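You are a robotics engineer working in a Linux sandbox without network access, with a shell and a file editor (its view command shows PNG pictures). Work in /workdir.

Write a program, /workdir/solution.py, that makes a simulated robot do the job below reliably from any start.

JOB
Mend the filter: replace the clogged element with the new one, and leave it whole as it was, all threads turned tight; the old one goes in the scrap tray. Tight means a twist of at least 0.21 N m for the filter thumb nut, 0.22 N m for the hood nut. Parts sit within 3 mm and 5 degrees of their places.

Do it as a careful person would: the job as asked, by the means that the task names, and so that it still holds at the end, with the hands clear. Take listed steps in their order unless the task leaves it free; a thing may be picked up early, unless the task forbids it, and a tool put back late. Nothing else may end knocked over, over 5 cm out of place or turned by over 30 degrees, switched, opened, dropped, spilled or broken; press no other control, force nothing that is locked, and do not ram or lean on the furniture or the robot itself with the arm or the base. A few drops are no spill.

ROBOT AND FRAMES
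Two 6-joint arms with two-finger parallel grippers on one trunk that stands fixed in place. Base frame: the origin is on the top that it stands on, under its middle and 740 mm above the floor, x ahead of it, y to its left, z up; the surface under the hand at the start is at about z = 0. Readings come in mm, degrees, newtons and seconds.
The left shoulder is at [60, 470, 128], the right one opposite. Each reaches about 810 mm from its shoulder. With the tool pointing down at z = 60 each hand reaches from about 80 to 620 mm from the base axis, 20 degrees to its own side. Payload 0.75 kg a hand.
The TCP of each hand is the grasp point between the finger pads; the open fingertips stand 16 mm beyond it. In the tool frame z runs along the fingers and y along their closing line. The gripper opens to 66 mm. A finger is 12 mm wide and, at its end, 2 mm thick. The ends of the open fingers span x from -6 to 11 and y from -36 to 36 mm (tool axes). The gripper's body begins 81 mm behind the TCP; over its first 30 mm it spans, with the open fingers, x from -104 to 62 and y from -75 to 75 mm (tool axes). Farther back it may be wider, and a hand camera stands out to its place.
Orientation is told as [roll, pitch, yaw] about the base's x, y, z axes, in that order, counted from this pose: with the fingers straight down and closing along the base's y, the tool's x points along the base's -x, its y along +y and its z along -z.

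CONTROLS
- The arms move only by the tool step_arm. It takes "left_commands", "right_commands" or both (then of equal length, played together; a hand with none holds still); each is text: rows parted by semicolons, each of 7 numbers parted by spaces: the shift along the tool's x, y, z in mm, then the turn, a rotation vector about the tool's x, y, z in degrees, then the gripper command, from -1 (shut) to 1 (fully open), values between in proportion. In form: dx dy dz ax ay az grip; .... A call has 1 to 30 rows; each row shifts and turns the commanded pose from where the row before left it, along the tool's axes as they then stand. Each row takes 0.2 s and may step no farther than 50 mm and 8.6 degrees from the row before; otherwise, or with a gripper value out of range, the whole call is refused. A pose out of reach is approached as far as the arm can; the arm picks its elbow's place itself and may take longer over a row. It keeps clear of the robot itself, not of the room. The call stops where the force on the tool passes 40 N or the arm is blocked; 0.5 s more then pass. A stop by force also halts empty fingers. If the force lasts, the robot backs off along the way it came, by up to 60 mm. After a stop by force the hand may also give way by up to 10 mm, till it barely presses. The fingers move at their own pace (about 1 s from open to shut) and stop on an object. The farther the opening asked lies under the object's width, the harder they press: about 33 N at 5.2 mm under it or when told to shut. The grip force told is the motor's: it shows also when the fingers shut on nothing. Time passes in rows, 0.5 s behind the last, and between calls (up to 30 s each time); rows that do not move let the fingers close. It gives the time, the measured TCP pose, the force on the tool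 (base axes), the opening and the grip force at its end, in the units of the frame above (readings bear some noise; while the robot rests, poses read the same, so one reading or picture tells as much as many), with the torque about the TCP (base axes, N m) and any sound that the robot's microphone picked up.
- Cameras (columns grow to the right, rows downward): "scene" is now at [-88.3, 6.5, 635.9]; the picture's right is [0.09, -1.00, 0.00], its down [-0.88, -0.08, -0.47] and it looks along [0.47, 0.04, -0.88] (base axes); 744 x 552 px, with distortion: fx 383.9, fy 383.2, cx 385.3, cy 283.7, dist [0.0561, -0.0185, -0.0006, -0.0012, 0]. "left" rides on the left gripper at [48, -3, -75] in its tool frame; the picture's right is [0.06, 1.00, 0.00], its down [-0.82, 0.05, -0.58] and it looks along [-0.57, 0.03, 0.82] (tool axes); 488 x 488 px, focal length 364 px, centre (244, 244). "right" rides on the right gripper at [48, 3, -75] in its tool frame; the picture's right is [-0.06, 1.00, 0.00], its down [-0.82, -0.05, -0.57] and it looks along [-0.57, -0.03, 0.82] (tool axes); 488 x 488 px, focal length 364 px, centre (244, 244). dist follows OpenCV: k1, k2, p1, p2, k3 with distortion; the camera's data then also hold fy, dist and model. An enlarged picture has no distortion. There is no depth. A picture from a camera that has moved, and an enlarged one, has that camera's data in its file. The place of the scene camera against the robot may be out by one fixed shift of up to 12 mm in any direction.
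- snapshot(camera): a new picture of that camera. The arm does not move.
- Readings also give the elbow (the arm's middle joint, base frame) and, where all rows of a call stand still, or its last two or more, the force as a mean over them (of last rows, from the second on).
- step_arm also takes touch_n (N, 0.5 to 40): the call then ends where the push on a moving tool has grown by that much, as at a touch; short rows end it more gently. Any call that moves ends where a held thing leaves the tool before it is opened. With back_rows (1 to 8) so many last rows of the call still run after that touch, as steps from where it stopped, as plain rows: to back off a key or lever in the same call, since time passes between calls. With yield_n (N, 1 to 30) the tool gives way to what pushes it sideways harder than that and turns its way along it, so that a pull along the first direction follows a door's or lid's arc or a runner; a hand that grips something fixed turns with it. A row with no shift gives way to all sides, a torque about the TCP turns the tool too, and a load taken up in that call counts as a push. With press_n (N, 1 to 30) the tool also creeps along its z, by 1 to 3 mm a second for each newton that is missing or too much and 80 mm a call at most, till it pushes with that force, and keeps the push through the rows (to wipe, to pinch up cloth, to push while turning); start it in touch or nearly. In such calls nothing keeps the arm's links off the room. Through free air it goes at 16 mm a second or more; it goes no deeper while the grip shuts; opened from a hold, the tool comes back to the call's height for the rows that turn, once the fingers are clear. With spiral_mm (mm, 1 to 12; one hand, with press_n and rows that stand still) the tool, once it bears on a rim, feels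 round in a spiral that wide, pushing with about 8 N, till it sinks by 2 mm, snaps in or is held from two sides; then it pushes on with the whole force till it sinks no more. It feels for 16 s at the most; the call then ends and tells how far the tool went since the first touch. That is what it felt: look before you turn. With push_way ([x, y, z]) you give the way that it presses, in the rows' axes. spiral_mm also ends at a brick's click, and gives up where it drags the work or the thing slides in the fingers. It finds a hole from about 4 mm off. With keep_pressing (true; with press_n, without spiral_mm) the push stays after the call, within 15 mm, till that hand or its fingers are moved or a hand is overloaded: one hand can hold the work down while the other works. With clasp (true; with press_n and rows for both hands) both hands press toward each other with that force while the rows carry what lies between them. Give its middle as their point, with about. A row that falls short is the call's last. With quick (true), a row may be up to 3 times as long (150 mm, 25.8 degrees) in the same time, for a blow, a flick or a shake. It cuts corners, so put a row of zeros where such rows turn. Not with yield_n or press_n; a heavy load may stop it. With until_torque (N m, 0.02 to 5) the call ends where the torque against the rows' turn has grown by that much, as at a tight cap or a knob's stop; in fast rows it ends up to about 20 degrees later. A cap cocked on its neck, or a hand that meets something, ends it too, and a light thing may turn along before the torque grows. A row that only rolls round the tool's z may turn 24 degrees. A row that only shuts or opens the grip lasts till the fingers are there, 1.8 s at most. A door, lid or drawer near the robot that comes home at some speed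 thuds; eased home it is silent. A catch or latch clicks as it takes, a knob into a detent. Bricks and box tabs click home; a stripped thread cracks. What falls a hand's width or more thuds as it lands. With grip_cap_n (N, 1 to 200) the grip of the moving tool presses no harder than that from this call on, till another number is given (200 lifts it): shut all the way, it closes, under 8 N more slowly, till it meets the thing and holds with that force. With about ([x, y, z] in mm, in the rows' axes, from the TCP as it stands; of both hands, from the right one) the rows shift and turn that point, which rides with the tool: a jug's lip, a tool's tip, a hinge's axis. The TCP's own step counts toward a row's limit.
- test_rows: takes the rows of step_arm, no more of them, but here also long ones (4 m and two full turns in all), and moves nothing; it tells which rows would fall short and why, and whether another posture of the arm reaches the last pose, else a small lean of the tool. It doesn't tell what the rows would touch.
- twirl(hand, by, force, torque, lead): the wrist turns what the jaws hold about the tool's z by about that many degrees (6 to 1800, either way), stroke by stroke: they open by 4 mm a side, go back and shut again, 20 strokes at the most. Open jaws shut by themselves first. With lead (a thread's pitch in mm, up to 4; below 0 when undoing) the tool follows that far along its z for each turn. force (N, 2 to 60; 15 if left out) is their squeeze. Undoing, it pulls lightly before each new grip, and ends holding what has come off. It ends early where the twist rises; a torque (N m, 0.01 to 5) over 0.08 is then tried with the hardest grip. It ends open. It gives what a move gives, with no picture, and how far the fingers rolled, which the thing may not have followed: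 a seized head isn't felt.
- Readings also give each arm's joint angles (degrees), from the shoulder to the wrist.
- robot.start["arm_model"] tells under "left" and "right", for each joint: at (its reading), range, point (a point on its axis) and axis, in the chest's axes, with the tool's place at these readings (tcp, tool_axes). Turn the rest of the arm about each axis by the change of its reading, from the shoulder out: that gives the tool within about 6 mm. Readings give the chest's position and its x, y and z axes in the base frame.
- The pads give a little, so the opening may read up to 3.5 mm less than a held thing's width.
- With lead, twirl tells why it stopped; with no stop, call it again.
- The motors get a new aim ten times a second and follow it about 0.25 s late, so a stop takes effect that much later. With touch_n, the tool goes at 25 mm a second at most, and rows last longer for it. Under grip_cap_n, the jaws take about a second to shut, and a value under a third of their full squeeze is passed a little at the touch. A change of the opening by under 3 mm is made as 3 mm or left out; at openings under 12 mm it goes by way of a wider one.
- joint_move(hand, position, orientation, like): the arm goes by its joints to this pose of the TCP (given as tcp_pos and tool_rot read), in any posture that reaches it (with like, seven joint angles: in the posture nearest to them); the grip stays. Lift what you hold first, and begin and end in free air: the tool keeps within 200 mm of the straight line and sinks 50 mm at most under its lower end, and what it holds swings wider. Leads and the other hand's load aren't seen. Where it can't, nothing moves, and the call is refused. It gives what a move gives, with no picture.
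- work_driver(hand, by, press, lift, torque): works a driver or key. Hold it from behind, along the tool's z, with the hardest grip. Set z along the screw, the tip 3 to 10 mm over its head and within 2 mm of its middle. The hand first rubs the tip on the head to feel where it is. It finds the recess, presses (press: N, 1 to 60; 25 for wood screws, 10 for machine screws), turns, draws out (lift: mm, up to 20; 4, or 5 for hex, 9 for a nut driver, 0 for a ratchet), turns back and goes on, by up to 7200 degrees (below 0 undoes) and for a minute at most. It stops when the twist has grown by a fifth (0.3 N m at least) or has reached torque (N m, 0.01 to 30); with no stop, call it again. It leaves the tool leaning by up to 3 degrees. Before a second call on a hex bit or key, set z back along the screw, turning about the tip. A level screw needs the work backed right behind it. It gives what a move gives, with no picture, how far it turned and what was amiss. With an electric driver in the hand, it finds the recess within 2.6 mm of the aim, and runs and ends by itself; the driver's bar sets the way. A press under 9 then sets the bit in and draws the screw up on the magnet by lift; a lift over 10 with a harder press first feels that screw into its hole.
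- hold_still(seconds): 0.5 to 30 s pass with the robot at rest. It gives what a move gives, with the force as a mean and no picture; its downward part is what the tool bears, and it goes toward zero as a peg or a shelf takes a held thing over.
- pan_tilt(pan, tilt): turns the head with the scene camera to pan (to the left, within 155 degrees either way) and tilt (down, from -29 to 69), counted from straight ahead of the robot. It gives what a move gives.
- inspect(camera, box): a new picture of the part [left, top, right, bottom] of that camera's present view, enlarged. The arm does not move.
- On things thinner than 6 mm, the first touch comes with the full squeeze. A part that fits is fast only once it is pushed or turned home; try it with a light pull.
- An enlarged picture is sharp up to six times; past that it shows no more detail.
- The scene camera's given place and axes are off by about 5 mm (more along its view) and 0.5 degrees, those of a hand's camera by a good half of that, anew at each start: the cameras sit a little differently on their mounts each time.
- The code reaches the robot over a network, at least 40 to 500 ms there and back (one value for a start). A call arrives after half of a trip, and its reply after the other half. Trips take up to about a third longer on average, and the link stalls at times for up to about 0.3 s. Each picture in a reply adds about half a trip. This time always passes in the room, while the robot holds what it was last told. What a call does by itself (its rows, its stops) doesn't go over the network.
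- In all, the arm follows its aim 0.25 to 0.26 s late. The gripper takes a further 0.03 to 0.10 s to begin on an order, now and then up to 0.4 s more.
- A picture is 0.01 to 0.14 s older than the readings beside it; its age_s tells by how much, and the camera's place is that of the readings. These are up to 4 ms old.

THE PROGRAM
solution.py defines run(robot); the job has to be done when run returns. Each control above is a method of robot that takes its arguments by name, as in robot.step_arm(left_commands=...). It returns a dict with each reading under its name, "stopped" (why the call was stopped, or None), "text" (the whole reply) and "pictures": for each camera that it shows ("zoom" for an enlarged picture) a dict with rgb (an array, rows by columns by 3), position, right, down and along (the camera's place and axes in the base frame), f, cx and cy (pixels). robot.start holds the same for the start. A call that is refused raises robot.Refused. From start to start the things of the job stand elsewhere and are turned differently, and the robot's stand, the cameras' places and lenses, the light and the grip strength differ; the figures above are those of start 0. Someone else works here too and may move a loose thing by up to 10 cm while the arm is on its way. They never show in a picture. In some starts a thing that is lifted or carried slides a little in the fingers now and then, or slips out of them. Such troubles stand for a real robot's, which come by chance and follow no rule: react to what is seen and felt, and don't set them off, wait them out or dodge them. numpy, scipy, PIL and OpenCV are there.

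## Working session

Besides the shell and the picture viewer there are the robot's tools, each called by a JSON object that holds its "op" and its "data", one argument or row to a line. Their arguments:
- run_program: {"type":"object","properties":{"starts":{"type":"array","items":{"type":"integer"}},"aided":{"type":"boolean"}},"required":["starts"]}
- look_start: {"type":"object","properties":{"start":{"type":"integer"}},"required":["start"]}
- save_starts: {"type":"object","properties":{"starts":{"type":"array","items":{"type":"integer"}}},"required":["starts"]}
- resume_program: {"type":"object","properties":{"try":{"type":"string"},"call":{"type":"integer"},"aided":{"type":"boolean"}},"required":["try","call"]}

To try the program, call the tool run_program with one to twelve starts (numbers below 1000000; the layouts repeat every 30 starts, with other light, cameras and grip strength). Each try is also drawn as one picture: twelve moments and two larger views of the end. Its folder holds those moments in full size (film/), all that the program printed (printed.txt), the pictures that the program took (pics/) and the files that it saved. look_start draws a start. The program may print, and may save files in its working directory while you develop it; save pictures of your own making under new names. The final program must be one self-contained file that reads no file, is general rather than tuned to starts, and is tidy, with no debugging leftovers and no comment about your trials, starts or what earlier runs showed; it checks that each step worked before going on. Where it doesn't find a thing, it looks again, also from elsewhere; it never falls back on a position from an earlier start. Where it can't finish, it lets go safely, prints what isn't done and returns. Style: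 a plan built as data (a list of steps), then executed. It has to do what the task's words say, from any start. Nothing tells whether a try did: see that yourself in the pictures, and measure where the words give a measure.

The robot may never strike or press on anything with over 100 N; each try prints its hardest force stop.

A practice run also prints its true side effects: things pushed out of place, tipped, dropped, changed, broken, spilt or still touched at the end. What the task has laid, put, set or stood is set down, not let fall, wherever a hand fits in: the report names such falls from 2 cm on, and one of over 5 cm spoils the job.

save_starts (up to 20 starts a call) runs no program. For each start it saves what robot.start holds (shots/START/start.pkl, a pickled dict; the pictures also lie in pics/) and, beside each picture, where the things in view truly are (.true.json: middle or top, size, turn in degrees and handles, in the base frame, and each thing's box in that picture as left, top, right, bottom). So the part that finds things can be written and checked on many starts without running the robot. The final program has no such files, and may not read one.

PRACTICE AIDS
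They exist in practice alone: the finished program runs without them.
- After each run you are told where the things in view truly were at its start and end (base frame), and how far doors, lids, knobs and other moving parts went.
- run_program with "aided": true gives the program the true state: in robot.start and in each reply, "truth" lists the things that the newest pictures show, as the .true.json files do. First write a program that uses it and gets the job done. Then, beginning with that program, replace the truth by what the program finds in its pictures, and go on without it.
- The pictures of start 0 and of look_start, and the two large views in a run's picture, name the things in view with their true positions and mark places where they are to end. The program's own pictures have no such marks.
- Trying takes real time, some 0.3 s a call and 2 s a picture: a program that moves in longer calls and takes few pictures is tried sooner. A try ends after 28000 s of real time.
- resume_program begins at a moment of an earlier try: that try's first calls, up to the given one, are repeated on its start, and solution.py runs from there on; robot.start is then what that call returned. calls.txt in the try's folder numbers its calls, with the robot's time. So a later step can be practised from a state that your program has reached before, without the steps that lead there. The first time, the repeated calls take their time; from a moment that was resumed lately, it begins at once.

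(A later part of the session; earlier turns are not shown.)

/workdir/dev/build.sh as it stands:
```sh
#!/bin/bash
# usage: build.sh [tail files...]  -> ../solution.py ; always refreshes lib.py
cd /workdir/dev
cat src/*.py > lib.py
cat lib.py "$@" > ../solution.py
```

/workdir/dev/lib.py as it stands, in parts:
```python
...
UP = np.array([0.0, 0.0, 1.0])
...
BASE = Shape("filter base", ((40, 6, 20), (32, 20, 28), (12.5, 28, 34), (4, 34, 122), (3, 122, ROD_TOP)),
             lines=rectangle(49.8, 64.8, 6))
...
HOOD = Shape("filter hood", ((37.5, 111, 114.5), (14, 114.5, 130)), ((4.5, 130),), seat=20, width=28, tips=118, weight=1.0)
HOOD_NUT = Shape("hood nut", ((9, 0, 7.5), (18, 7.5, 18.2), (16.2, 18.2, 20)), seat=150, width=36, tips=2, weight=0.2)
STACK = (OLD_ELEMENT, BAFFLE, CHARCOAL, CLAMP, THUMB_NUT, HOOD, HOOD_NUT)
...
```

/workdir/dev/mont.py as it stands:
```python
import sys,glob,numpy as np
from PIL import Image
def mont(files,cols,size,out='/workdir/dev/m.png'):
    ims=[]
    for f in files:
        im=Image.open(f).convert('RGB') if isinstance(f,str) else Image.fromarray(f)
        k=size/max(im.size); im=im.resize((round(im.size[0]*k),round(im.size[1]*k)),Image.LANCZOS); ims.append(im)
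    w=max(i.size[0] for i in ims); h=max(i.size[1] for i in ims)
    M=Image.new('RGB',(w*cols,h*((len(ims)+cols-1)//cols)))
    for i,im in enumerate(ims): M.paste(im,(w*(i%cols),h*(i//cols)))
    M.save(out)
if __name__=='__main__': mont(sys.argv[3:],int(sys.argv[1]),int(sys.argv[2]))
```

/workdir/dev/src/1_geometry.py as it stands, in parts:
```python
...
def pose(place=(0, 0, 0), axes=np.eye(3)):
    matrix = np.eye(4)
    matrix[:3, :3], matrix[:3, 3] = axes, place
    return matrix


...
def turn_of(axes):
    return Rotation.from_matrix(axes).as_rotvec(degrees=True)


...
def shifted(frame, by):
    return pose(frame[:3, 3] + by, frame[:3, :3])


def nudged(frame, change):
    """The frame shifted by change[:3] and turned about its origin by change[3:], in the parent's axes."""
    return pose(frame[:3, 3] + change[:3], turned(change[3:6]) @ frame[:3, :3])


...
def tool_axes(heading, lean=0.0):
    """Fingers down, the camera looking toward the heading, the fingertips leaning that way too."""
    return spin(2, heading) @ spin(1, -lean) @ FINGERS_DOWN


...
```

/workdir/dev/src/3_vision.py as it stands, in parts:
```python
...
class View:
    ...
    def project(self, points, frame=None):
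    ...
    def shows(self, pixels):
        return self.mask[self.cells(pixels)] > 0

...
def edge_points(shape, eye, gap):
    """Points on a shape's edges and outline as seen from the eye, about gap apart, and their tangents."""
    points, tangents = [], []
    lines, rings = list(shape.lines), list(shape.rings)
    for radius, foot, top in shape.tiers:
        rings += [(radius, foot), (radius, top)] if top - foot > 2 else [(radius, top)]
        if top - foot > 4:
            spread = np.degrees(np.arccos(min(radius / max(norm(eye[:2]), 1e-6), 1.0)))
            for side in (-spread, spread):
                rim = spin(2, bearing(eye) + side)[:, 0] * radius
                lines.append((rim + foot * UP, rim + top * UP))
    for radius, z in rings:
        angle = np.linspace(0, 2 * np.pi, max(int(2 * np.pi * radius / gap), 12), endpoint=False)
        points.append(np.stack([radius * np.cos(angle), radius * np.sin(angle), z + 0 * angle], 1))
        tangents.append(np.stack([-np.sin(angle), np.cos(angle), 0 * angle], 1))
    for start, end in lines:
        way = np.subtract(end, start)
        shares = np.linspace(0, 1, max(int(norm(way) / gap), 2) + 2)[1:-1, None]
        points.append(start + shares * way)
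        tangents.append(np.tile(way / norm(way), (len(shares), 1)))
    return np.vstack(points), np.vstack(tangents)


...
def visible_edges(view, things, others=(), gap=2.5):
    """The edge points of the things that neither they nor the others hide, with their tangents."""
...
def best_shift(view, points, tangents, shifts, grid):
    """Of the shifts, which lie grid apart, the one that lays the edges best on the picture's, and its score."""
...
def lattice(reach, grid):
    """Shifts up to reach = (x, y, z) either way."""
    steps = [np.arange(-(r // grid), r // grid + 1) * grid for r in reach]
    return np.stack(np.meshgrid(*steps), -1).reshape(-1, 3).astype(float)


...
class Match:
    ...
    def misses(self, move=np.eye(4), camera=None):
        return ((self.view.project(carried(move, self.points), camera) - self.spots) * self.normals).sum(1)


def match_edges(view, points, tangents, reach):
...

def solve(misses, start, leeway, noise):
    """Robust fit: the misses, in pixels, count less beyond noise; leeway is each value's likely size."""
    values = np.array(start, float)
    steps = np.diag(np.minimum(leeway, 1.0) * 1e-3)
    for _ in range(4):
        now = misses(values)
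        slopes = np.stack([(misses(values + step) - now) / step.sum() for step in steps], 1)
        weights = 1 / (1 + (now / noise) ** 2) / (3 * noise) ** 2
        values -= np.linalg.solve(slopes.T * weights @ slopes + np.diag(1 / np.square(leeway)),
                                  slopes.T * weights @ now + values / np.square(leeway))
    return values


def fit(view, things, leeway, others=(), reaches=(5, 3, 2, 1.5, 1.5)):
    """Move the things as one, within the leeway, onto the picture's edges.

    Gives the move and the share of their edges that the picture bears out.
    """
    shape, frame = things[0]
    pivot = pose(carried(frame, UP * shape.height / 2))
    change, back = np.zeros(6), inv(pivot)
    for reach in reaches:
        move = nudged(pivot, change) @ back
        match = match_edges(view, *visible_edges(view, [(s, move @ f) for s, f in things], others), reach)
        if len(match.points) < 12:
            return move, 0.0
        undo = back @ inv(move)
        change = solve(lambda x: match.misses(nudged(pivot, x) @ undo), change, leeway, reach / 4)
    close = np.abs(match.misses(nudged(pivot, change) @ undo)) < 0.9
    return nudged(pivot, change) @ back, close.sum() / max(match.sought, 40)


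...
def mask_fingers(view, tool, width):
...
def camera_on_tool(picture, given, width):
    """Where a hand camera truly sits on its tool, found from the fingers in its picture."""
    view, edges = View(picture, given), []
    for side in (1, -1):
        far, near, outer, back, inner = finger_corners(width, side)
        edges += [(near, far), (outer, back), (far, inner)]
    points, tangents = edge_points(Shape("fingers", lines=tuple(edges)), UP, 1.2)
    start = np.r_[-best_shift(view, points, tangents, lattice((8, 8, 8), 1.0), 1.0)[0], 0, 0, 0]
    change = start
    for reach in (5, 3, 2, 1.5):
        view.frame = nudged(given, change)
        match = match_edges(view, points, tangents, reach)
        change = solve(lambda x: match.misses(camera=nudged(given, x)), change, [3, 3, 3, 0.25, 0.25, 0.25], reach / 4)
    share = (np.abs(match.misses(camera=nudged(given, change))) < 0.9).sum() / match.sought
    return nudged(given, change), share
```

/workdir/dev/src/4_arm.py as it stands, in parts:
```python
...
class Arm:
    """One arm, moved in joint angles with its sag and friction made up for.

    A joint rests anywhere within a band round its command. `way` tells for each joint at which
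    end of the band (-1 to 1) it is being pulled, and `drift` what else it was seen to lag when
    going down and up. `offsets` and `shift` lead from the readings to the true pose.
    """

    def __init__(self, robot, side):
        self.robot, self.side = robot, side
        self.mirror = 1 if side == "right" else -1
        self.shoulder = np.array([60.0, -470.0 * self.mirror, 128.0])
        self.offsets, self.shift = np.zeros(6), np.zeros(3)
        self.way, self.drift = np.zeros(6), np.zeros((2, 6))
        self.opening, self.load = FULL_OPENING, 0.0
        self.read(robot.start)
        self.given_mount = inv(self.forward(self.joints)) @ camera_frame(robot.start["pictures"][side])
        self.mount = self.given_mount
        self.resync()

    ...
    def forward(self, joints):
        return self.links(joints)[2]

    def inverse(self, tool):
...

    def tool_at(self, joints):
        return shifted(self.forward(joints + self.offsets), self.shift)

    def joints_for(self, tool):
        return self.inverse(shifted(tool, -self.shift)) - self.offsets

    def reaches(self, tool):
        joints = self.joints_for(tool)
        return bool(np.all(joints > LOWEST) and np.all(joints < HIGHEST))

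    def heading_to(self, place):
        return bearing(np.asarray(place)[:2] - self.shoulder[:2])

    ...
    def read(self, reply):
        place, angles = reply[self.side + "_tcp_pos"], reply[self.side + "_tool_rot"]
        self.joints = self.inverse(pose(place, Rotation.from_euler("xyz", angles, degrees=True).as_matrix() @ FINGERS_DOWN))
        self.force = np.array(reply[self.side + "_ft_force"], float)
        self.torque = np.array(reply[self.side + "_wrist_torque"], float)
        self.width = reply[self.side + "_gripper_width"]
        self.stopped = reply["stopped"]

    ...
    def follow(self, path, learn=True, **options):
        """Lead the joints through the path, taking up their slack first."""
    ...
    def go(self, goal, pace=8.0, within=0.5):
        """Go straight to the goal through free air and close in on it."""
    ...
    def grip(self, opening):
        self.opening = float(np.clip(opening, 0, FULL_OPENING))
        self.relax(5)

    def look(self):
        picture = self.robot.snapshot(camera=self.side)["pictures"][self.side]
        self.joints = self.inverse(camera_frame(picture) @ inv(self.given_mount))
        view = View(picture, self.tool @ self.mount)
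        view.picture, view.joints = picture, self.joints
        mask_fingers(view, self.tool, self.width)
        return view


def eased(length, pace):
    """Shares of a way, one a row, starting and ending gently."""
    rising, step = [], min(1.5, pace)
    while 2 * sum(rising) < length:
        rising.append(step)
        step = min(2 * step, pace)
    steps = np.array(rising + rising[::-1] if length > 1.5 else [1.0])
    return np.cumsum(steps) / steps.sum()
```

```bash
cd /workdir/dev; python3 - <<'E'
import re
s=open('src/3_vision.py').read()
old=s[s.index('def solve('):s.index('def fit(')]
new='''def solve(misses, start, doubt, noise, expected=0.0):
    """Robust fit of values to misses, in pixels, which count less beyond noise.

    The values are expected with the covariance `doubt`. Gives them and their new covariance.
    """
    values, known = np.array(start, float), inv(doubt)
    for _ in range(4):
        now = misses(values)
        slopes = np.stack([(misses(values + step) - now) * 1e3 for step in np.eye(len(values)) * 1e-3], 1)
        weights = 1 / (1 + (now / noise) ** 2) / (3 * noise) ** 2
        doubt = inv(slopes.T * weights @ slopes + known)
        values -= doubt @ (slopes.T * weights @ now + known @ (values - expected))
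    return values, doubt


def spread(*sizes):
    """Covariance of independent values of these likely sizes."""
    return np.diag(np.square(np.hstack(sizes)))


'''
s=s.replace(old,new)
s=s.replace("change = solve(lambda x: match.misses(nudged(pivot, x) @ undo), change, leeway, reach / 4)","change, _ = solve(lambda x: match.misses(nudged(pivot, x) @ undo), change, spread(leeway), reach / 4)")
s=s.replace("change = solve(lambda x: match.misses(camera=nudged(given, x)), change, [3, 3, 3, 0.25, 0.25, 0.25], reach / 4)","change, _ = solve(lambda x: match.misses(camera=nudged(given, x)), change, spread([3] * 3, [0.25] * 3), reach / 4)")
s=s.replace("spread = np.degrees(np.arccos","half = np.degrees(np.arccos").replace("for side in (-spread, spread):","for side in (-half, half):")
open('src/3_vision.py','w').write(s)

s=open('src/4_arm.py').read()
s=s.replace("self.offsets, self.shift = np.zeros(6), np.zeros(3)\n","self.errors, self.doubt = np.zeros(9), spread([0.7, 0.7, 0.7, 1.7, 1.7, 1.7], [10, 10, 5])\n")
s=s.replace("`offsets` and `shift` lead from the readings to the true pose.","`errors`, six joint offsets and a shift, lead from the readings to the true pose.")
s=s.replace('''    def tool_at(self, joints):
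        return shifted(self.forward(joints + self.offsets), self.shift)
''','''    def tool_at(self, joints, errors=None):
        errors = self.errors if errors is None else errors
        return shifted(self.forward(joints + errors[:6]), errors[6:9])
''')
s=s.replace("return self.inverse(shifted(tool, -self.shift)) - self.offsets","return self.inverse(shifted(tool, -self.errors[6:])) - self.errors[:6]")
s=s.replace('''        mask_fingers(view, self.tool, self.width)
        return view
''','''        mask_fingers(view, self.tool, self.width)
        return view

    def calibrate(self, view, things, others=(), reach=(4, 4, 0), least=0.5):
        """Correct the arm's errors by a picture of things whose place is known.

        Gives the share of their edges that the picture bears out; under `least` nothing changes.
        """
        def camera(x):
            return nudged(self.tool_at(view.joints, x) @ self.mount, x[9:])

        points, tangents = visible_edges(view, things, others, 3.5)
        if len(points) < 12:
            return 0.0
        expected, doubt = np.r_[self.errors, np.zeros(6)], spread(np.zeros(9), [0.3] * 3, [0.15] * 3)
        doubt[:9, :9] = self.doubt
        values = expected.copy()
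        values[6:9] -= best_shift(view, points, tangents, lattice(reach, 1.5), 1.5)[0]
        for near in (8, 5, 3, 2, 1.5, 1.5):
            view.frame = camera(values)
            match = match_edges(view, *visible_edges(view, things, others), near)
            values, left = solve(lambda x: match.misses(camera=camera(x)), values, doubt, near / 4, expected)
        share = (np.abs(match.misses(camera=camera(values))) < 0.9).sum() / max(match.sought, 40)
        if share >= least:
            self.errors, self.doubt = values[:9], left[:9, :9]
        view.frame = camera(values if share >= least else expected)
        return share
''')
open('src/4_arm.py','w').write(s)
E
cat > dbg.py <<'E'


# ================= DEBUG HELPERS =================
import pickle, time
from PIL import Image
np.set_printoptions(precision=2, suppress=True, linewidth=200)
_N = [0]
def draw(view, things, name, others=(), k=2):
    im = cv2.resize(view.rgb.astype(np.uint8), None, fx=k, fy=k, interpolation=cv2.INTER_CUBIC)
    pts, _ = visible_edges(view, things, others, 2.0)
    px = view.project(pts)
    for (u, v), ok in zip(px, view.shows(px)):
        if abs(u) < 5000 and abs(v) < 5000:
            cv2.circle(im, (int(round((u + .5) * k - .5)), int(round((v + .5) * k - .5))), 1, (0, 255, 0) if ok else (255, 0, 0), -1)
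    _N[0] += 1
    Image.fromarray(im).save(f"d{_N[0]:03d}_{name}.jpg", quality=88)
class Spy:
    def __init__(s, robot):
        s.r = robot; s.start = robot.start; s.Refused = robot.Refused; s.log = []; s.truth = {}; s.last = robot.start
        s.note(robot.start)
    def note(s, rep):
        for t in rep.get("truth", []) or []:
            if "centre" in t: s.truth[t["name"]] = t
    def __getattr__(s, name):
        f = getattr(s.r, name)
        def call(**k):
            rep = f(**k); s.note(rep); s.log.append((name, k, {a: b for a, b in rep.items() if a != "pictures"}))
            if "clock" in rep: s.last = rep
            return rep
        return call
def show(arm, tag, goal=None):
    t = arm.tool
    e = "" if goal is None else f" err {goal[:3,3]-t[:3,3]} {turn_of(goal[:3,:3]@t[:3,:3].T)}"
    print(f"[{len(arm.robot.log)}] {tag}: p {t[:3,3]} z {t[:3,2]*57.3} q6 {arm.joints[5]:.1f} w {arm.width} F {arm.force} T {arm.torque}{e} {arm.stopped or ''}")
def joint_go(arm, goal, pace=4.0):
    q = arm.joints_for(goal); q0 = arm.joints
    arm.follow([q0 + (q - q0) * s for s in eased(np.abs((q - q0) * [1, 1, 1, .6, .6, .6]).max() * 8, pace * 8)])
def aimed(arm, target, dist, heading, lean):
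    """tool pose whose camera looks at target from dist"""
    R = tool_axes(heading, lean); cam = pose(axes=R) @ arm.mount
    return pose(np.array(target) - cam[:3, 2] * dist - cam[:3, 3], R)
E
cat > x1.py <<'E'
def run(robot):
    robot = Spy(robot)
    R, L = Arm(robot, "right"), Arm(robot, "left")
    F = np.r_[robot.truth["hood nut"]["centre"][:2], 0]
    things = [(BASE, pose(F))] + [(s, pose(F + s.seat * UP)) for s in (HOOD, HOOD_NUT)]
    inner = [(s, pose(F + s.seat * UP)) for s in STACK[:5]]
    for A in (L, R):
        joint_go(A, pose((300, -470 * A.mirror, 250), tool_axes(0, 0)))
        show(A, "rest")
        v = A.look()
        A.mount, share = camera_on_tool(v.picture, A.given_mount, A.width)
        print("mount", (A.mount - A.given_mount)[:3, 3], share)
    A = R; h = A.heading_to(F)
    first = True
    for dh, lean, dist, z in ((0, 0, 260, 100), (45, 0, 240, 100), (-45, 0, 240, 100), (0, 20, 250, 100), (0, 0, 170, 130)):
        g = aimed(A, F + z * UP, dist, h + dh, lean)
        print(A.reaches(g))
        joint_go(A, g); show(A, "view", g); A.go(g); show(A, "view", g)
        v = A.look()
        share = A.calibrate(v, things, inner, (30, 30, 0) if first else (4, 4, 0), 0.3); first = False
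        print("cal", round(share, 2), A.errors, np.sqrt(np.diag(A.doubt)))
        draw(v, things, "cal", inner)
    g = pose(F + 205 * UP, tool_axes(h)); A.go(g); show(A, "above", g)
    v = A.look(); print("cal", A.calibrate(v, things, inner, least=0.3), A.errors); draw(v, things, "cal", inner)
    A.go(g); show(A, "above", g)
    g = pose(F + 168.5 * UP, tool_axes(h)); A.go(g, 5); show(A, "at", g)
    v = A.look(); draw(v, things, "at", inner)
    # observer
    g = aimed(L, F + 140 * UP, 200, L.heading_to(F), 55); print(L.reaches(g))
    joint_go(L, shifted(g, 80 * UP)); L.go(g); show(L, "obs", g); L.look()
    A.grip(0); show(A, "shut"); A.look(); L.look()
    print(robot.truth["hood nut"])
    for k in range(2):
        rep = robot.twirl(hand="right", by=-360, force=30, torque=0.6, lead=-1.0)
        print(rep["text"]); A.read(rep); show(A, "twirled"); A.look(); L.look(); print(robot.truth["hood nut"])
    pickle.dump(robot.log, open("log.pkl", "wb"))
E
./build.sh dbg.py x1.py; python3 -c "import sys; sys.path.insert(0,'..'); import solution"
```

```text
(no output)
```

{"op": "run_program", "data": {
  "starts": [0],
  "aided": true
}}

```text
start 0: the program ran to its end; ended at 183 s after 67 calls; force stops 0; side effects: none; picture: runs/010_start0/film.png
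truly, at the start (base frame, mm): new element middle [269.0, -170.0, 23.0], turned -55.0 degrees; baffle disc middle [270.0, 0.0, 78.0], turned -90.0 degrees; charcoal cartridge middle [270.0, 0.0, 92.0], turned -90.0 degrees; filter hood middle [270.0, 0.0, 85.0], turned -90.0 degrees; hood nut middle [270.0, 0.0, 160.0], turned -90.0 degrees; clogged element middle [270.0, 0.0, 51.0], turned -90.0 degrees; scrap tray top [167.0, 188.0, 4.0], turned -63.0 degrees; scrap tray middle [167.0, 188.0, 15.0], turned -63.0 degrees; filter leaflet middle [611.0, -2.0, 133.0], turned -93.0 degrees
truly, at the end (base frame, mm): new element middle [269.0, -170.0, 23.0], turned -55.0 degrees; baffle disc middle [270.0, 0.0, 78.0], turned -90.0 degrees; charcoal cartridge middle [270.0, 0.0, 92.0], turned -90.0 degrees; clamp disc middle [270.0, 0.0, 107.0], turned -90.0 degrees; filter hood middle [270.0, 0.0, 85.0], turned -90.0 degrees; filter thumb nut middle [270.0, 0.0, 118.0], turned -90.0 degrees; hood nut middle [270.0, 0.0, 160.0], turned 61.0 degrees; clogged element middle [270.0, 0.0, 51.0], turned -90.0 degrees; scrap tray top [167.0, 188.0, 4.0], turned -63.0 degrees; scrap tray middle [167.0, 188.0, 15.0], turned -63.0 degrees; filter leaflet middle [611.0, -2.0, 133.0], turned -93.0 degrees
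0.0, 0.0, 160.0], 'size': [36.0, 36.0, 20.0], 'yaw': -90.0, 'tilt': 0, 'foot_top_z': [150.0, 170.0]}
clock: 177.0
left_tcp_pos: [221.9, 94.3, 131.9]
left_tool_rot: [-4.9, -54.7, -60.4]
left_ft_force: [-0.7, 0.2, -0.3]
left_wrist_torque: [0.01, 0.0, -0.01]
left_gripper_width: 66.0
left_gripper_force: 0.0
left_joint angles: [66.9, -9.2, 0.0, 137.7, 6.7, -3.4, -3.0]
left_elbow: [63.9, 460.1, 434.0]
right_tcp_pos: [269.7, -6.4, 222.4]
right_tool_rot: [-1.1, -2.2, -171.3]
right_ft_force: [-6.8, -15.0, -11.9]
right_wrist_torque: [0.38, -0.11, -0.01]
right_gripper_width: 65.8
right_gripper_force: 0.2
right_joint angles: [64.7, 35.2, 0.0, 38.7, 2.5, 106.3, -123.3]
right_elbow: [154.9, -270.0, 339.0]
chest position: [-0.0, -0.0, 128.0]
chest axes: [[1.0, 0.0, 0.0], [0.0, 1.0, 0.0], [0.0, 0.0, 1.0]]
head pan, tilt: [5.2, 61.7]
stopped: the force on the tool changed by as much as was asked; the commanded pose is now the measured one
fingers rolled: -152.0
strokes: 4
[62] twirled: p [268.73  -3.29 223.73] z [ -0.13   1.22 -57.29] q6 -123.3 w 65.8 F [ -6.8 -15.  -11.9] T [ 0.38 -0.11 -0.01] the force on the tool changed by as much as was asked; the commanded pose is now the measured one
{'name': 'hood nut', 'centre': [270.0, 0.0, 160.0], 'size': [36.0, 36.0, 20.0], 'yaw': 61.0, 'tilt': 0, 'foot_top_z': [150.0, 170.0]}
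clock: 181.4
left_tcp_pos: [221.9, 94.3, 131.9]
left_tool_rot: [-4.9, -54.7, -60.4]
left_ft_force: [0.3, 0.1, -0.3]
left_mean force: [0.12, -0.06, 0.12]
left_wrist_torque: [0.05, 0.0, -0.01]
left_gripper_width: 66.0
left_gripper_force: 0.1
left_joint angles: [66.9, -9.2, 0.0, 137.7, 6.7, -3.4, -3.0]
left_elbow: [63.9, 460.1, 434.0]
right_tcp_pos: [270.1, -6.0, 225.7]
right_tool_rot: [-1.4, -1.9, -171.3]
right_ft_force: [-4.9, -11.4, -8.1]
right_mean force: [-6.13, -12.98, -9.01]
right_wrist_torque: [0.28, -0.08, 0.03]
right_gripper_width: 0.0
right_gripper_force: 23.7
right_joint angles: [64.7, 35.2, 0.0, 38.1, 2.5, 106.6, -123.3]
right_elbow: [154.9, -270.0, 339.0]
chest position: [-0.0, -0.0, 128.0]
chest axes: [[1.0, 0.0, 0.0], [0.0, 1.0, 0.0], [0.0, 0.0, 1.0]]
head pan, tilt: [5.2, 61.7]
fingers rolled: 0.0
strokes: 0
stopped: the jaws are shut, and hold nothing
[65] twirled: p [269.12  -2.87 227.08] z [  0.11   1.56 -57.28] q6 -123.3 w 0.0 F [ -4.9 -11.4  -8.1] T [ 0.28 -0.08  0.03] the jaws are shut, and hold nothing
{'name': 'hood nut', 'centre': [270.0, 0.0, 160.0], 'size': [36.0, 36.0, 20.0], 'yaw': 61.0, 'tilt': 0, 'foot_top_z': [150.0, 170.0]}
```

```bash
cd /workdir/runs/010_start0; grep -v '^left_\|^chest\|^head' printed.txt | head -70 | cut -c1-260; tail -12 calls.txt; python3 ../../dev/mont.py 4 480 d*.jpg
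```

```text
[1] rest: p [301.4 468.6 250.2] z [ -0.1   0.  -57.3] q6 -0.2 w 66.0 F [ 9.9 -0.4  6.6] T [-0.11  0.33  0.02] 
mount [ 2.5  -1.48 -4.42] 1.0
[3] rest: p [ 300.  -471.4  249.6] z [ -0.3   0.2 -57.3] q6 -0.3 w 66.0 F [11.7  1.   7.9] T [ 0.    0.39 -0.03] 
mount [0.8 1.4 1.2] 1.0
True
[5] view: p [222.7 -90.5 239.7] z [  0.27  -0.12 -57.3 ] q6 1.4 w 66.0 F [ -4.2 -11.7  -4.4] T [-0.35  0.09 -0.05] err [-0.17  0.82 -1.62] [0.12 0.27 0.42] 
[12] view: p [222.3 -89.9 238.1] z [ -0.08  -0.18 -57.3 ] q6 1.0 w 66.0 F [ 1.3  5.1 -1. ] T [ 0.38 -0.06  0.04] err [ 0.23  0.22 -0.02] [ 0.18 -0.08  0.02] 
cal 0.79 [ 0.21 -0.17 -0.13 -1.84 -1.19 -0.05 -6.37 -0.66 -0.78] [0.59 0.52 0.6  0.16 0.6  0.63 4.08 3.05 3.61]
True
[14] view: p [296.11 -86.19 222.  ] z [  0.11  -0.03 -57.3 ] q6 -53.0 w 66.0 F [-11.4 -16.1  -8.5] T [ 0.12 -0.16 -0.03] err [ 0.38  0.23 -0.27] [0.03 0.11 0.06] 
[16] view: p [296.41 -85.89 222.2 ] z [  0.07   0.07 -57.3 ] q6 -53.1 w 66.0 F [ -5.8 -10.8  -4.1] T [-0.06 -0.06  0.02] err [ 0.08 -0.07 -0.47] [-0.07  0.07  0.06] 
cal 0.77 [ 0.77 -0.1  -0.06 -1.8  -1.23  0.63 -2.14 -1.97 -0.04] [0.42 0.38 0.58 0.11 0.56 0.44 2.73 2.62 3.28]
True
[18] view: p [184.56 -24.86 221.14] z [ -0.19   0.13 -57.3 ] q6 52.0 w 66.0 F [ -4.1 -16.1  -6.4] T [ 0.2  -0.06  0.01] err [-0.52 -1.62  0.59] [-0.13 -0.19 -0.57] 
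[25] view: p [184.89 -26.96 221.28] z [  0.22  -0.1  -57.3 ] q6 52.7 w 66.0 F [ -2.9 -11.1  -9.3] T [ 0.4  -0.05  0.03] err [-0.85  0.47  0.45] [0.1  0.22 0.11] 
cal 0.73 [ 0.77  0.38 -0.22 -1.91 -1.54  0.61 -3.72 -3.61  2.63] [0.26 0.28 0.56 0.09 0.54 0.27 1.97 1.48 3.02]
True
[27] view: p [ 209.53 -120.85  187.93] z [  7.8   17.57 -53.98] q6 0.2 w 66.0 F [ 4.7 13.4  3.8] T [-0.45  0.1  -0.02] err [-0.07  0.94  1.48] [ 0.35 -0.21 -0.01] 
[28] view: p [ 209.26 -119.61  189.41] z [  8.14  18.04 -53.77] q6 0.6 w 66.0 F [ 3.5  3.4 -4. ] T [-0.36  0.24  0.02] err [ 0.2  -0.29  0.  ] [-0.18  0.12  0.1 ] 
cal 0.75 [ 0.77 -0.19  0.24 -1.95 -1.39  0.54 -2.69 -0.98  0.42] [0.22 0.16 0.32 0.08 0.3  0.23 1.53 0.95 1.54]
True
[30] view: p [246.75 -44.26 195.56] z [  0.14   0.18 -57.3 ] q6 -0.4 w 66.0 F [ -9.3 -18.4  -8.8] T [ 0.4  -0.13  0.01] err [ 0.15  0.34 -1.05] [-0.18  0.14  0.  ] 
[31] view: p [246.84 -43.66 194.66] z [  0.1   0.1 -57.3] q6 -0.3 w 66.0 F [ -7.  -17.1  -7.4] T [ 0.18 -0.08 -0.02] err [ 0.06 -0.27 -0.15] [-0.1  0.1  0.1] 
cal 0.73 [ 0.74 -0.26  0.27 -1.91 -1.37  0.47 -2.66 -0.72  0.19] [0.21 0.16 0.32 0.07 0.3  0.21 1.48 0.9  1.53]
[34] above: p [269.87   0.1  205.37] z [  0.04  -0.11 -57.3 ] q6 -0.9 w 66.0 F [-11.1 -23.9 -11.4] T [ 0.3  -0.04  0.01] err [ 0.13 -0.1  -0.37] [ 0.11  0.04 -0.25] 
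cal 0.7906403940886699 [ 0.69 -0.42  0.59 -1.89 -1.53  0.4  -2.58  0.1   0.72]
[42] above: p [269.34  -1.23 204.37] z [ -0.28  -0.28 -57.3 ] q6 -0.5 w 66.0 F [-0.8 -2.1 -3.2] T [ 0.11 -0.06  0.05] err [0.66 1.23 0.63] [ 0.28 -0.28  0.22] 
[48] at: p [270.31   0.13 168.56] z [  0.05   0.13 -57.3 ] q6 -0.5 w 66.0 F [13.3 25.9  6.4] T [-0.37  0.11 -0.01] err [-0.31 -0.13 -0.06] [-0.13  0.05  0.23] 
False
[57] obs: p [221.   93.3 134.3] z [ 18.58 -43.16 -32.8 ] q6 -179.6 w 66.0 F [ 1.1 -0.9  4.5] T [ 0.19  0.02 -0.08] err [1.37 1.31 0.72] [ 1.35 -2.86 -1.42] 
[59] shut: p [269.91  -0.76 173.75] z [  0.05   0.13 -57.3 ] q6 -0.4 w 34.7 F [5.1 8.5 8.7] T [-0.28  0.47  0.06] 
{'name': 'hood nut', 'centre': [270.0, 0.0, 160.0], 'size': [36.0, 36.0, 20.0], 'yaw': -90.0, 'tilt': 0, 'foot_top_z': [150.0, 170.0]}
clock: 177.0
right_tcp_pos: [269.7, -6.4, 222.4]
right_tool_rot: [-1.1, -2.2, -171.3]
right_ft_force: [-6.8, -15.0, -11.9]
right_wrist_torque: [0.38, -0.11, -0.01]
right_gripper_width: 65.8
right_gripper_force: 0.2
right_joint angles: [64.7, 35.2, 0.0, 38.7, 2.5, 106.3, -123.3]
right_elbow: [154.9, -270.0, 339.0]
stopped: the force on the tool changed by as much as was asked; the commanded pose is now the measured one
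fingers rolled: -152.0
strokes: 4
[62] twirled: p [268.73  -3.29 223.73] z [ -0.13   1.22 -57.29] q6 -123.3 w 65.8 F [ -6.8 -15.  -11.9] T [ 0.38 -0.11 -0.01] the force on the tool changed by as much as was asked; the commanded pose is now the measured one
{'name': 'hood nut', 'centre': [270.0, 0.0, 160.0], 'size': [36.0, 36.0, 20.0], 'yaw': 61.0, 'tilt': 0, 'foot_top_z': [150.0, 170.0]}
clock: 181.4
right_tcp_pos: [270.1, -6.0, 225.7]
right_tool_rot: [-1.4, -1.9, -171.3]
right_ft_force: [-4.9, -11.4, -8.1]
right_mean force: [-6.13, -12.98, -9.01]
right_wrist_torque: [0.28, -0.08, 0.03]
right_gripper_width: 0.0
right_gripper_force: 23.7
right_joint angles: [64.7, 35.2, 0.0, 38.1, 2.5, 106.6, -123.3]
right_elbow: [154.9, -270.0, 339.0]
fingers rolled: 0.0
strokes: 0
stopped: the jaws are shut, and hold nothing
[65] twirled: p [269.12  -2.87 227.08] z [  0.11   1.56 -57.28] q6 -123.3 w 0.0 F [ -4.9 -11.4  -8.1] T [ 0.28 -0.08  0.03] the jaws are shut, and hold nothing
{'name': 'hood nut', 'centre': [270.0, 0.0, 160.0], 'size': [36.0, 36.0, 20.0], 'yaw': 61.0, 'tilt': 0, 'foot_top_z': [150.0, 170.0]}
56 111.4 s step_arm
57 113.3 s step_arm
58 113.7 s snapshot
59 115.8 s step_arm
60 116.1 s snapshot
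61 116.7 s snapshot
62 177.0 s twirl
63 177.4 s snapshot
64 178.0 s snapshot
65 181.4 s twirl
66 181.9 s snapshot
67 182.5 s snapshot
```

View /workdir/dev/m.png

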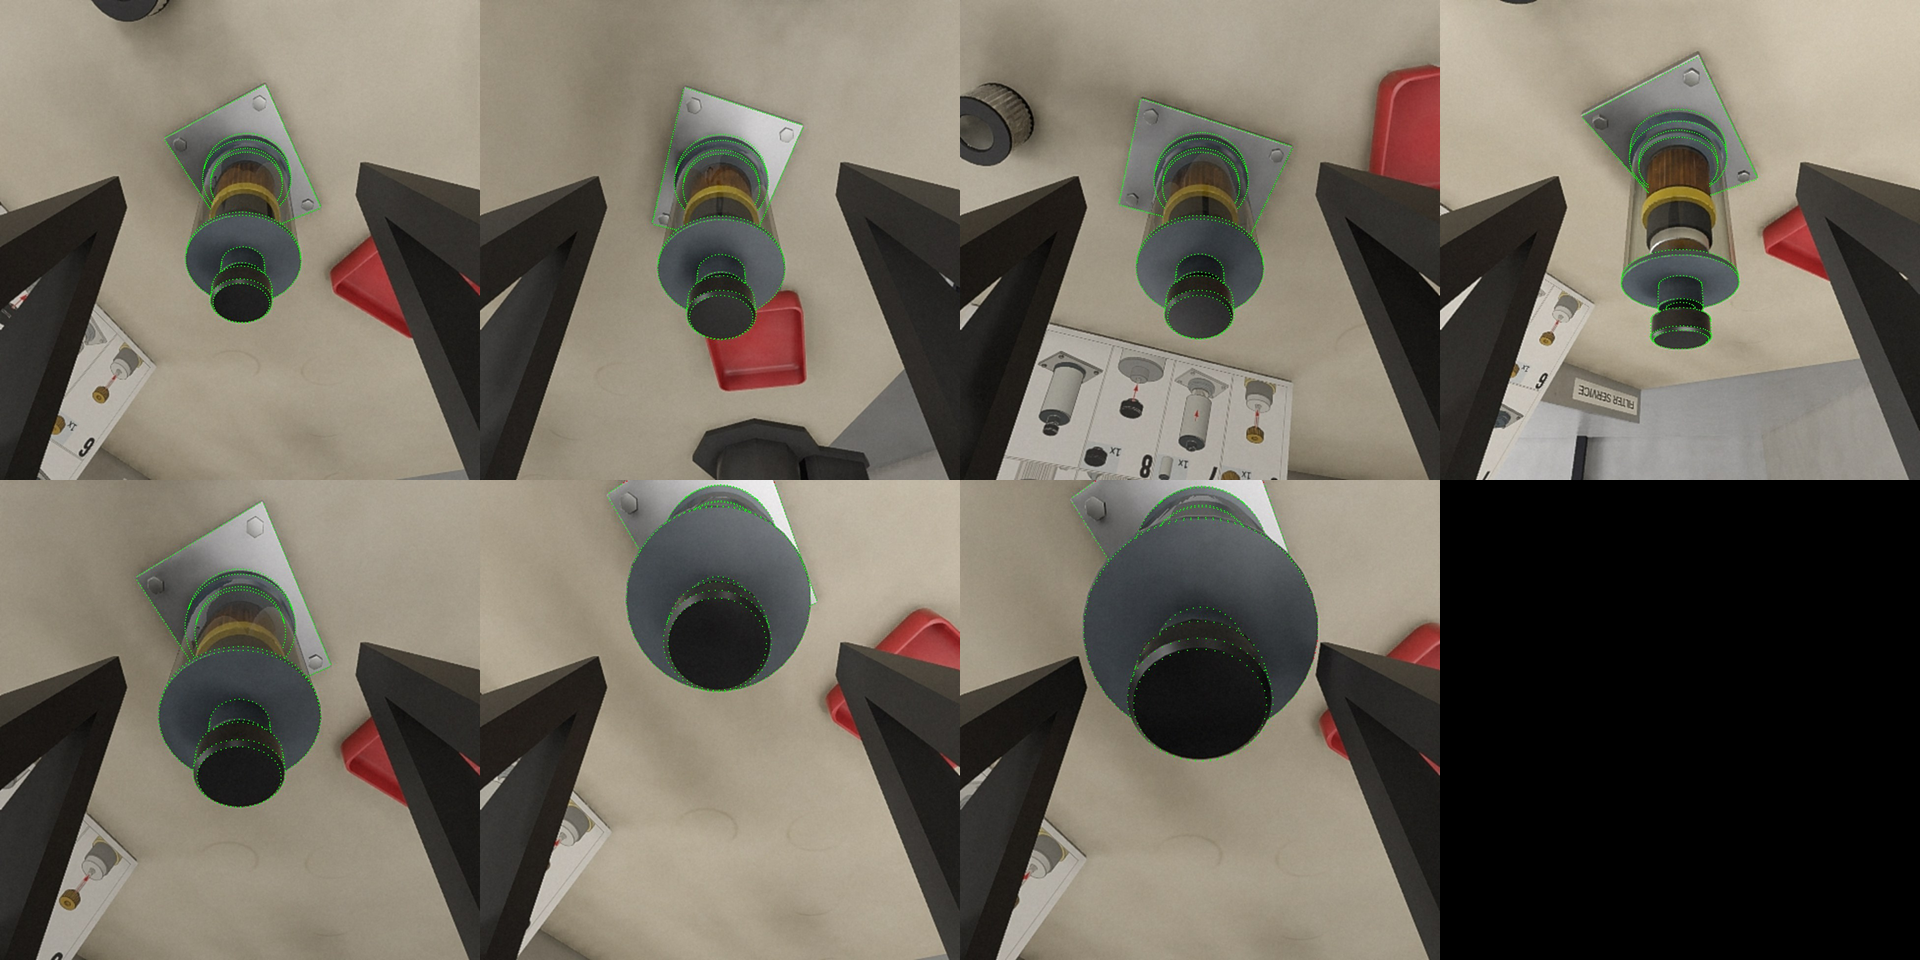

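```bash
cd /workdir/runs/010_start0; ls pics | tail -16 | tr '\n' ' '; python3 - <<'E'
import pickle,numpy as np
L=pickle.load(open('log.pkl','rb'))
for i,(n,k,r) in enumerate(L):
    if i>=33 and 'clock' in r: print(i+1,n,r['clock'],r['right_tcp_pos'],r['right_tool_rot'],r['right_ft_force'],r['right_gripper_width'], (len(k.get('right_commands','').split(';')), np.round(np.array([[float(v) for v in x.split()] for x in k['right_commands'].split(';')]).sum(0),1)) if 'right_commands' in k else '')
E
python3 ../../dev/mont.py 4 480 $(ls pics/*.png | tail -7)
```

```text
062_right.json 062_right.png 074_left.json 074_left.png 077_right.json 077_right.png 078_left.json 078_left.png 081_right.json 081_right.png 082_left.json 082_left.png 084_right.json 084_right.png 085_left.json 085_left.png 34 step_arm 71.4 [271.1, -2.7, 204.4] [1.8, 1.4, 66.4] [-11.1, -23.9, -11.4] 66.0 (2, array([ 0. ,  3.8,  0.5,  0. ,  0.1, -0.5,  2. ]))
36 step_arm 73.3 [270.4, -2.8, 201.8] [1.9, 1.7, 66.4] [7.6, 19.7, 9.5] 66.0 (2, array([ 2.9, -1.9, -5.9, -0.1, -0.8,  0.6,  2. ]))
37 step_arm 74.8 [271.2, -3.4, 203.4] [1.8, 1.1, 65.9] [13.2, 28.4, 10.8] 66.0 (3, array([  2. ,  -0.8, -12. ,   0.3,  -1.5,   0.2,   3. ]))
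38 step_arm 76.1 [270.3, -2.2, 206.3] [2.2, 1.1, 66.3] [-11.6, -25.6, -12.2] 66.0 (2, array([-3.9,  1.7, 16.7, -0.3,  2. , -0.4,  2. ]))
39 step_arm 77.7 [271.0, -3.0, 202.3] [2.0, 1.6, 66.2] [12.3, 26.4, 8.5] 66.0 (3, array([  4.7,  -0.5, -15.3,   0.4,  -1.7,   0.2,   3. ]))
40 step_arm 79.0 [270.9, -3.1, 202.7] [1.6, 1.6, 66.2] [3.4, 5.9, -3.7] 66.0 (2, array([ 0.1,  1.3, -1.1,  0.1, -0.2, -0.1,  2. ]))
41 step_arm 80.3 [271.7, -3.1, 204.2] [1.7, 1.2, 65.9] [6.9, 17.3, 4.1] 66.0 (2, array([ 0. , -2.1, -0.8, -0.3, -0.2,  0.3,  2. ]))
42 step_arm 81.6 [270.3, -4.3, 203.1] [2.0, 1.7, 65.9] [-0.8, -2.1, -3.2] 66.0 (2, array([-0.6,  1.4, 11. , -0.2,  1.5, -0.4,  2. ]))
43 step_arm 84.7 [271.5, -1.7, 168.1] [2.0, 0.7, 65.9] [9.5, 23.0, 3.0] 66.0 (11, array([-0.6, -1. , 25.6,  0.2, -1.7,  0.1, 11. ]))
44 step_arm 86.2 [270.3, -1.2, 167.8] [1.8, 0.7, 65.8] [-3.7, -11.1, -1.9] 66.0 (3, array([-1.9,  0.6, 18.7,  0. ,  2.3,  0.1,  3. ]))
45 step_arm 87.6 [270.6, -3.0, 166.5] [2.0, 1.4, 65.8] [-11.2, -23.0, -8.6] 66.0 (3, array([ 1. , -2.6,  0.4, -0.2,  0.5,  0.1,  3. ]))
46 step_arm 88.9 [270.9, -3.4, 166.8] [1.9, 1.6, 66.1] [-11.2, -23.3, -8.3] 66.0 (2, array([-0.2,  0.6, -0.6,  0.2, -0. , -0.1,  2. ]))
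47 step_arm 90.2 [271.1, -3.4, 167.2] [1.8, 1.6, 66.1] [6.9, 15.2, 1.8] 66.0 (2, array([  3.2,   0.9, -18. ,  -0. ,  -2.1,   0.2,   2. ]))
48 step_arm 91.5 [271.2, -2.7, 167.3] [1.9, 1.2, 65.6] [13.3, 25.9, 6.4] 66.0 (2, array([-0.3,  0.5, -0. , -0.1, -0.2,  0.2,  2. ]))
50 step_arm 98.0 [270.6, -2.8, 168.4] [1.9, 1.1, 65.6] [7.0, 16.0, 2.4] 66.0 
51 step_arm 101.9 [270.5, -3.0, 169.3] [1.9, 1.0, 65.6] [6.5, 13.8, 2.7] 66.0 
52 step_arm 103.8 [270.5, -3.1, 169.7] [1.9, 1.0, 65.6] [5.9, 13.0, 2.2] 66.0 
53 step_arm 105.7 [270.3, -3.1, 170.1] [1.9, 0.9, 65.6] [5.0, 12.2, 0.7] 66.0 
54 step_arm 107.5 [270.3, -3.1, 170.5] [1.9, 0.8, 65.6] [5.4, 10.5, 0.3] 66.0 
55 step_arm 109.5 [270.2, -3.0, 170.9] [1.9, 0.8, 65.6] [5.4, 10.1, 1.0] 66.0 
56 step_arm 111.4 [270.2, -3.1, 171.3] [1.9, 0.7, 65.6] [3.8, 10.0, 0.9] 66.0 
57 step_arm 113.3 [270.1, -3.4, 171.9] [1.9, 0.7, 65.6] [5.5, 9.4, -0.1] 66.0 
59 step_arm 115.8 [270.8, -3.6, 172.5] [1.9, 1.2, 65.6] [5.1, 8.5, 8.7] 34.7 (5, array([-1. , -0.5,  9. ,  0. ,  1. ,  0.1, -5. ]))
62 twirl 177.0 [269.7, -6.4, 222.4] [-1.1, -2.2, -171.3] [-6.8, -15.0, -11.9] 65.8 
65 twirl 181.4 [270.1, -6.0, 225.7] [-1.4, -1.9, -171.3] [-4.9, -11.4, -8.1] 0.0 
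```

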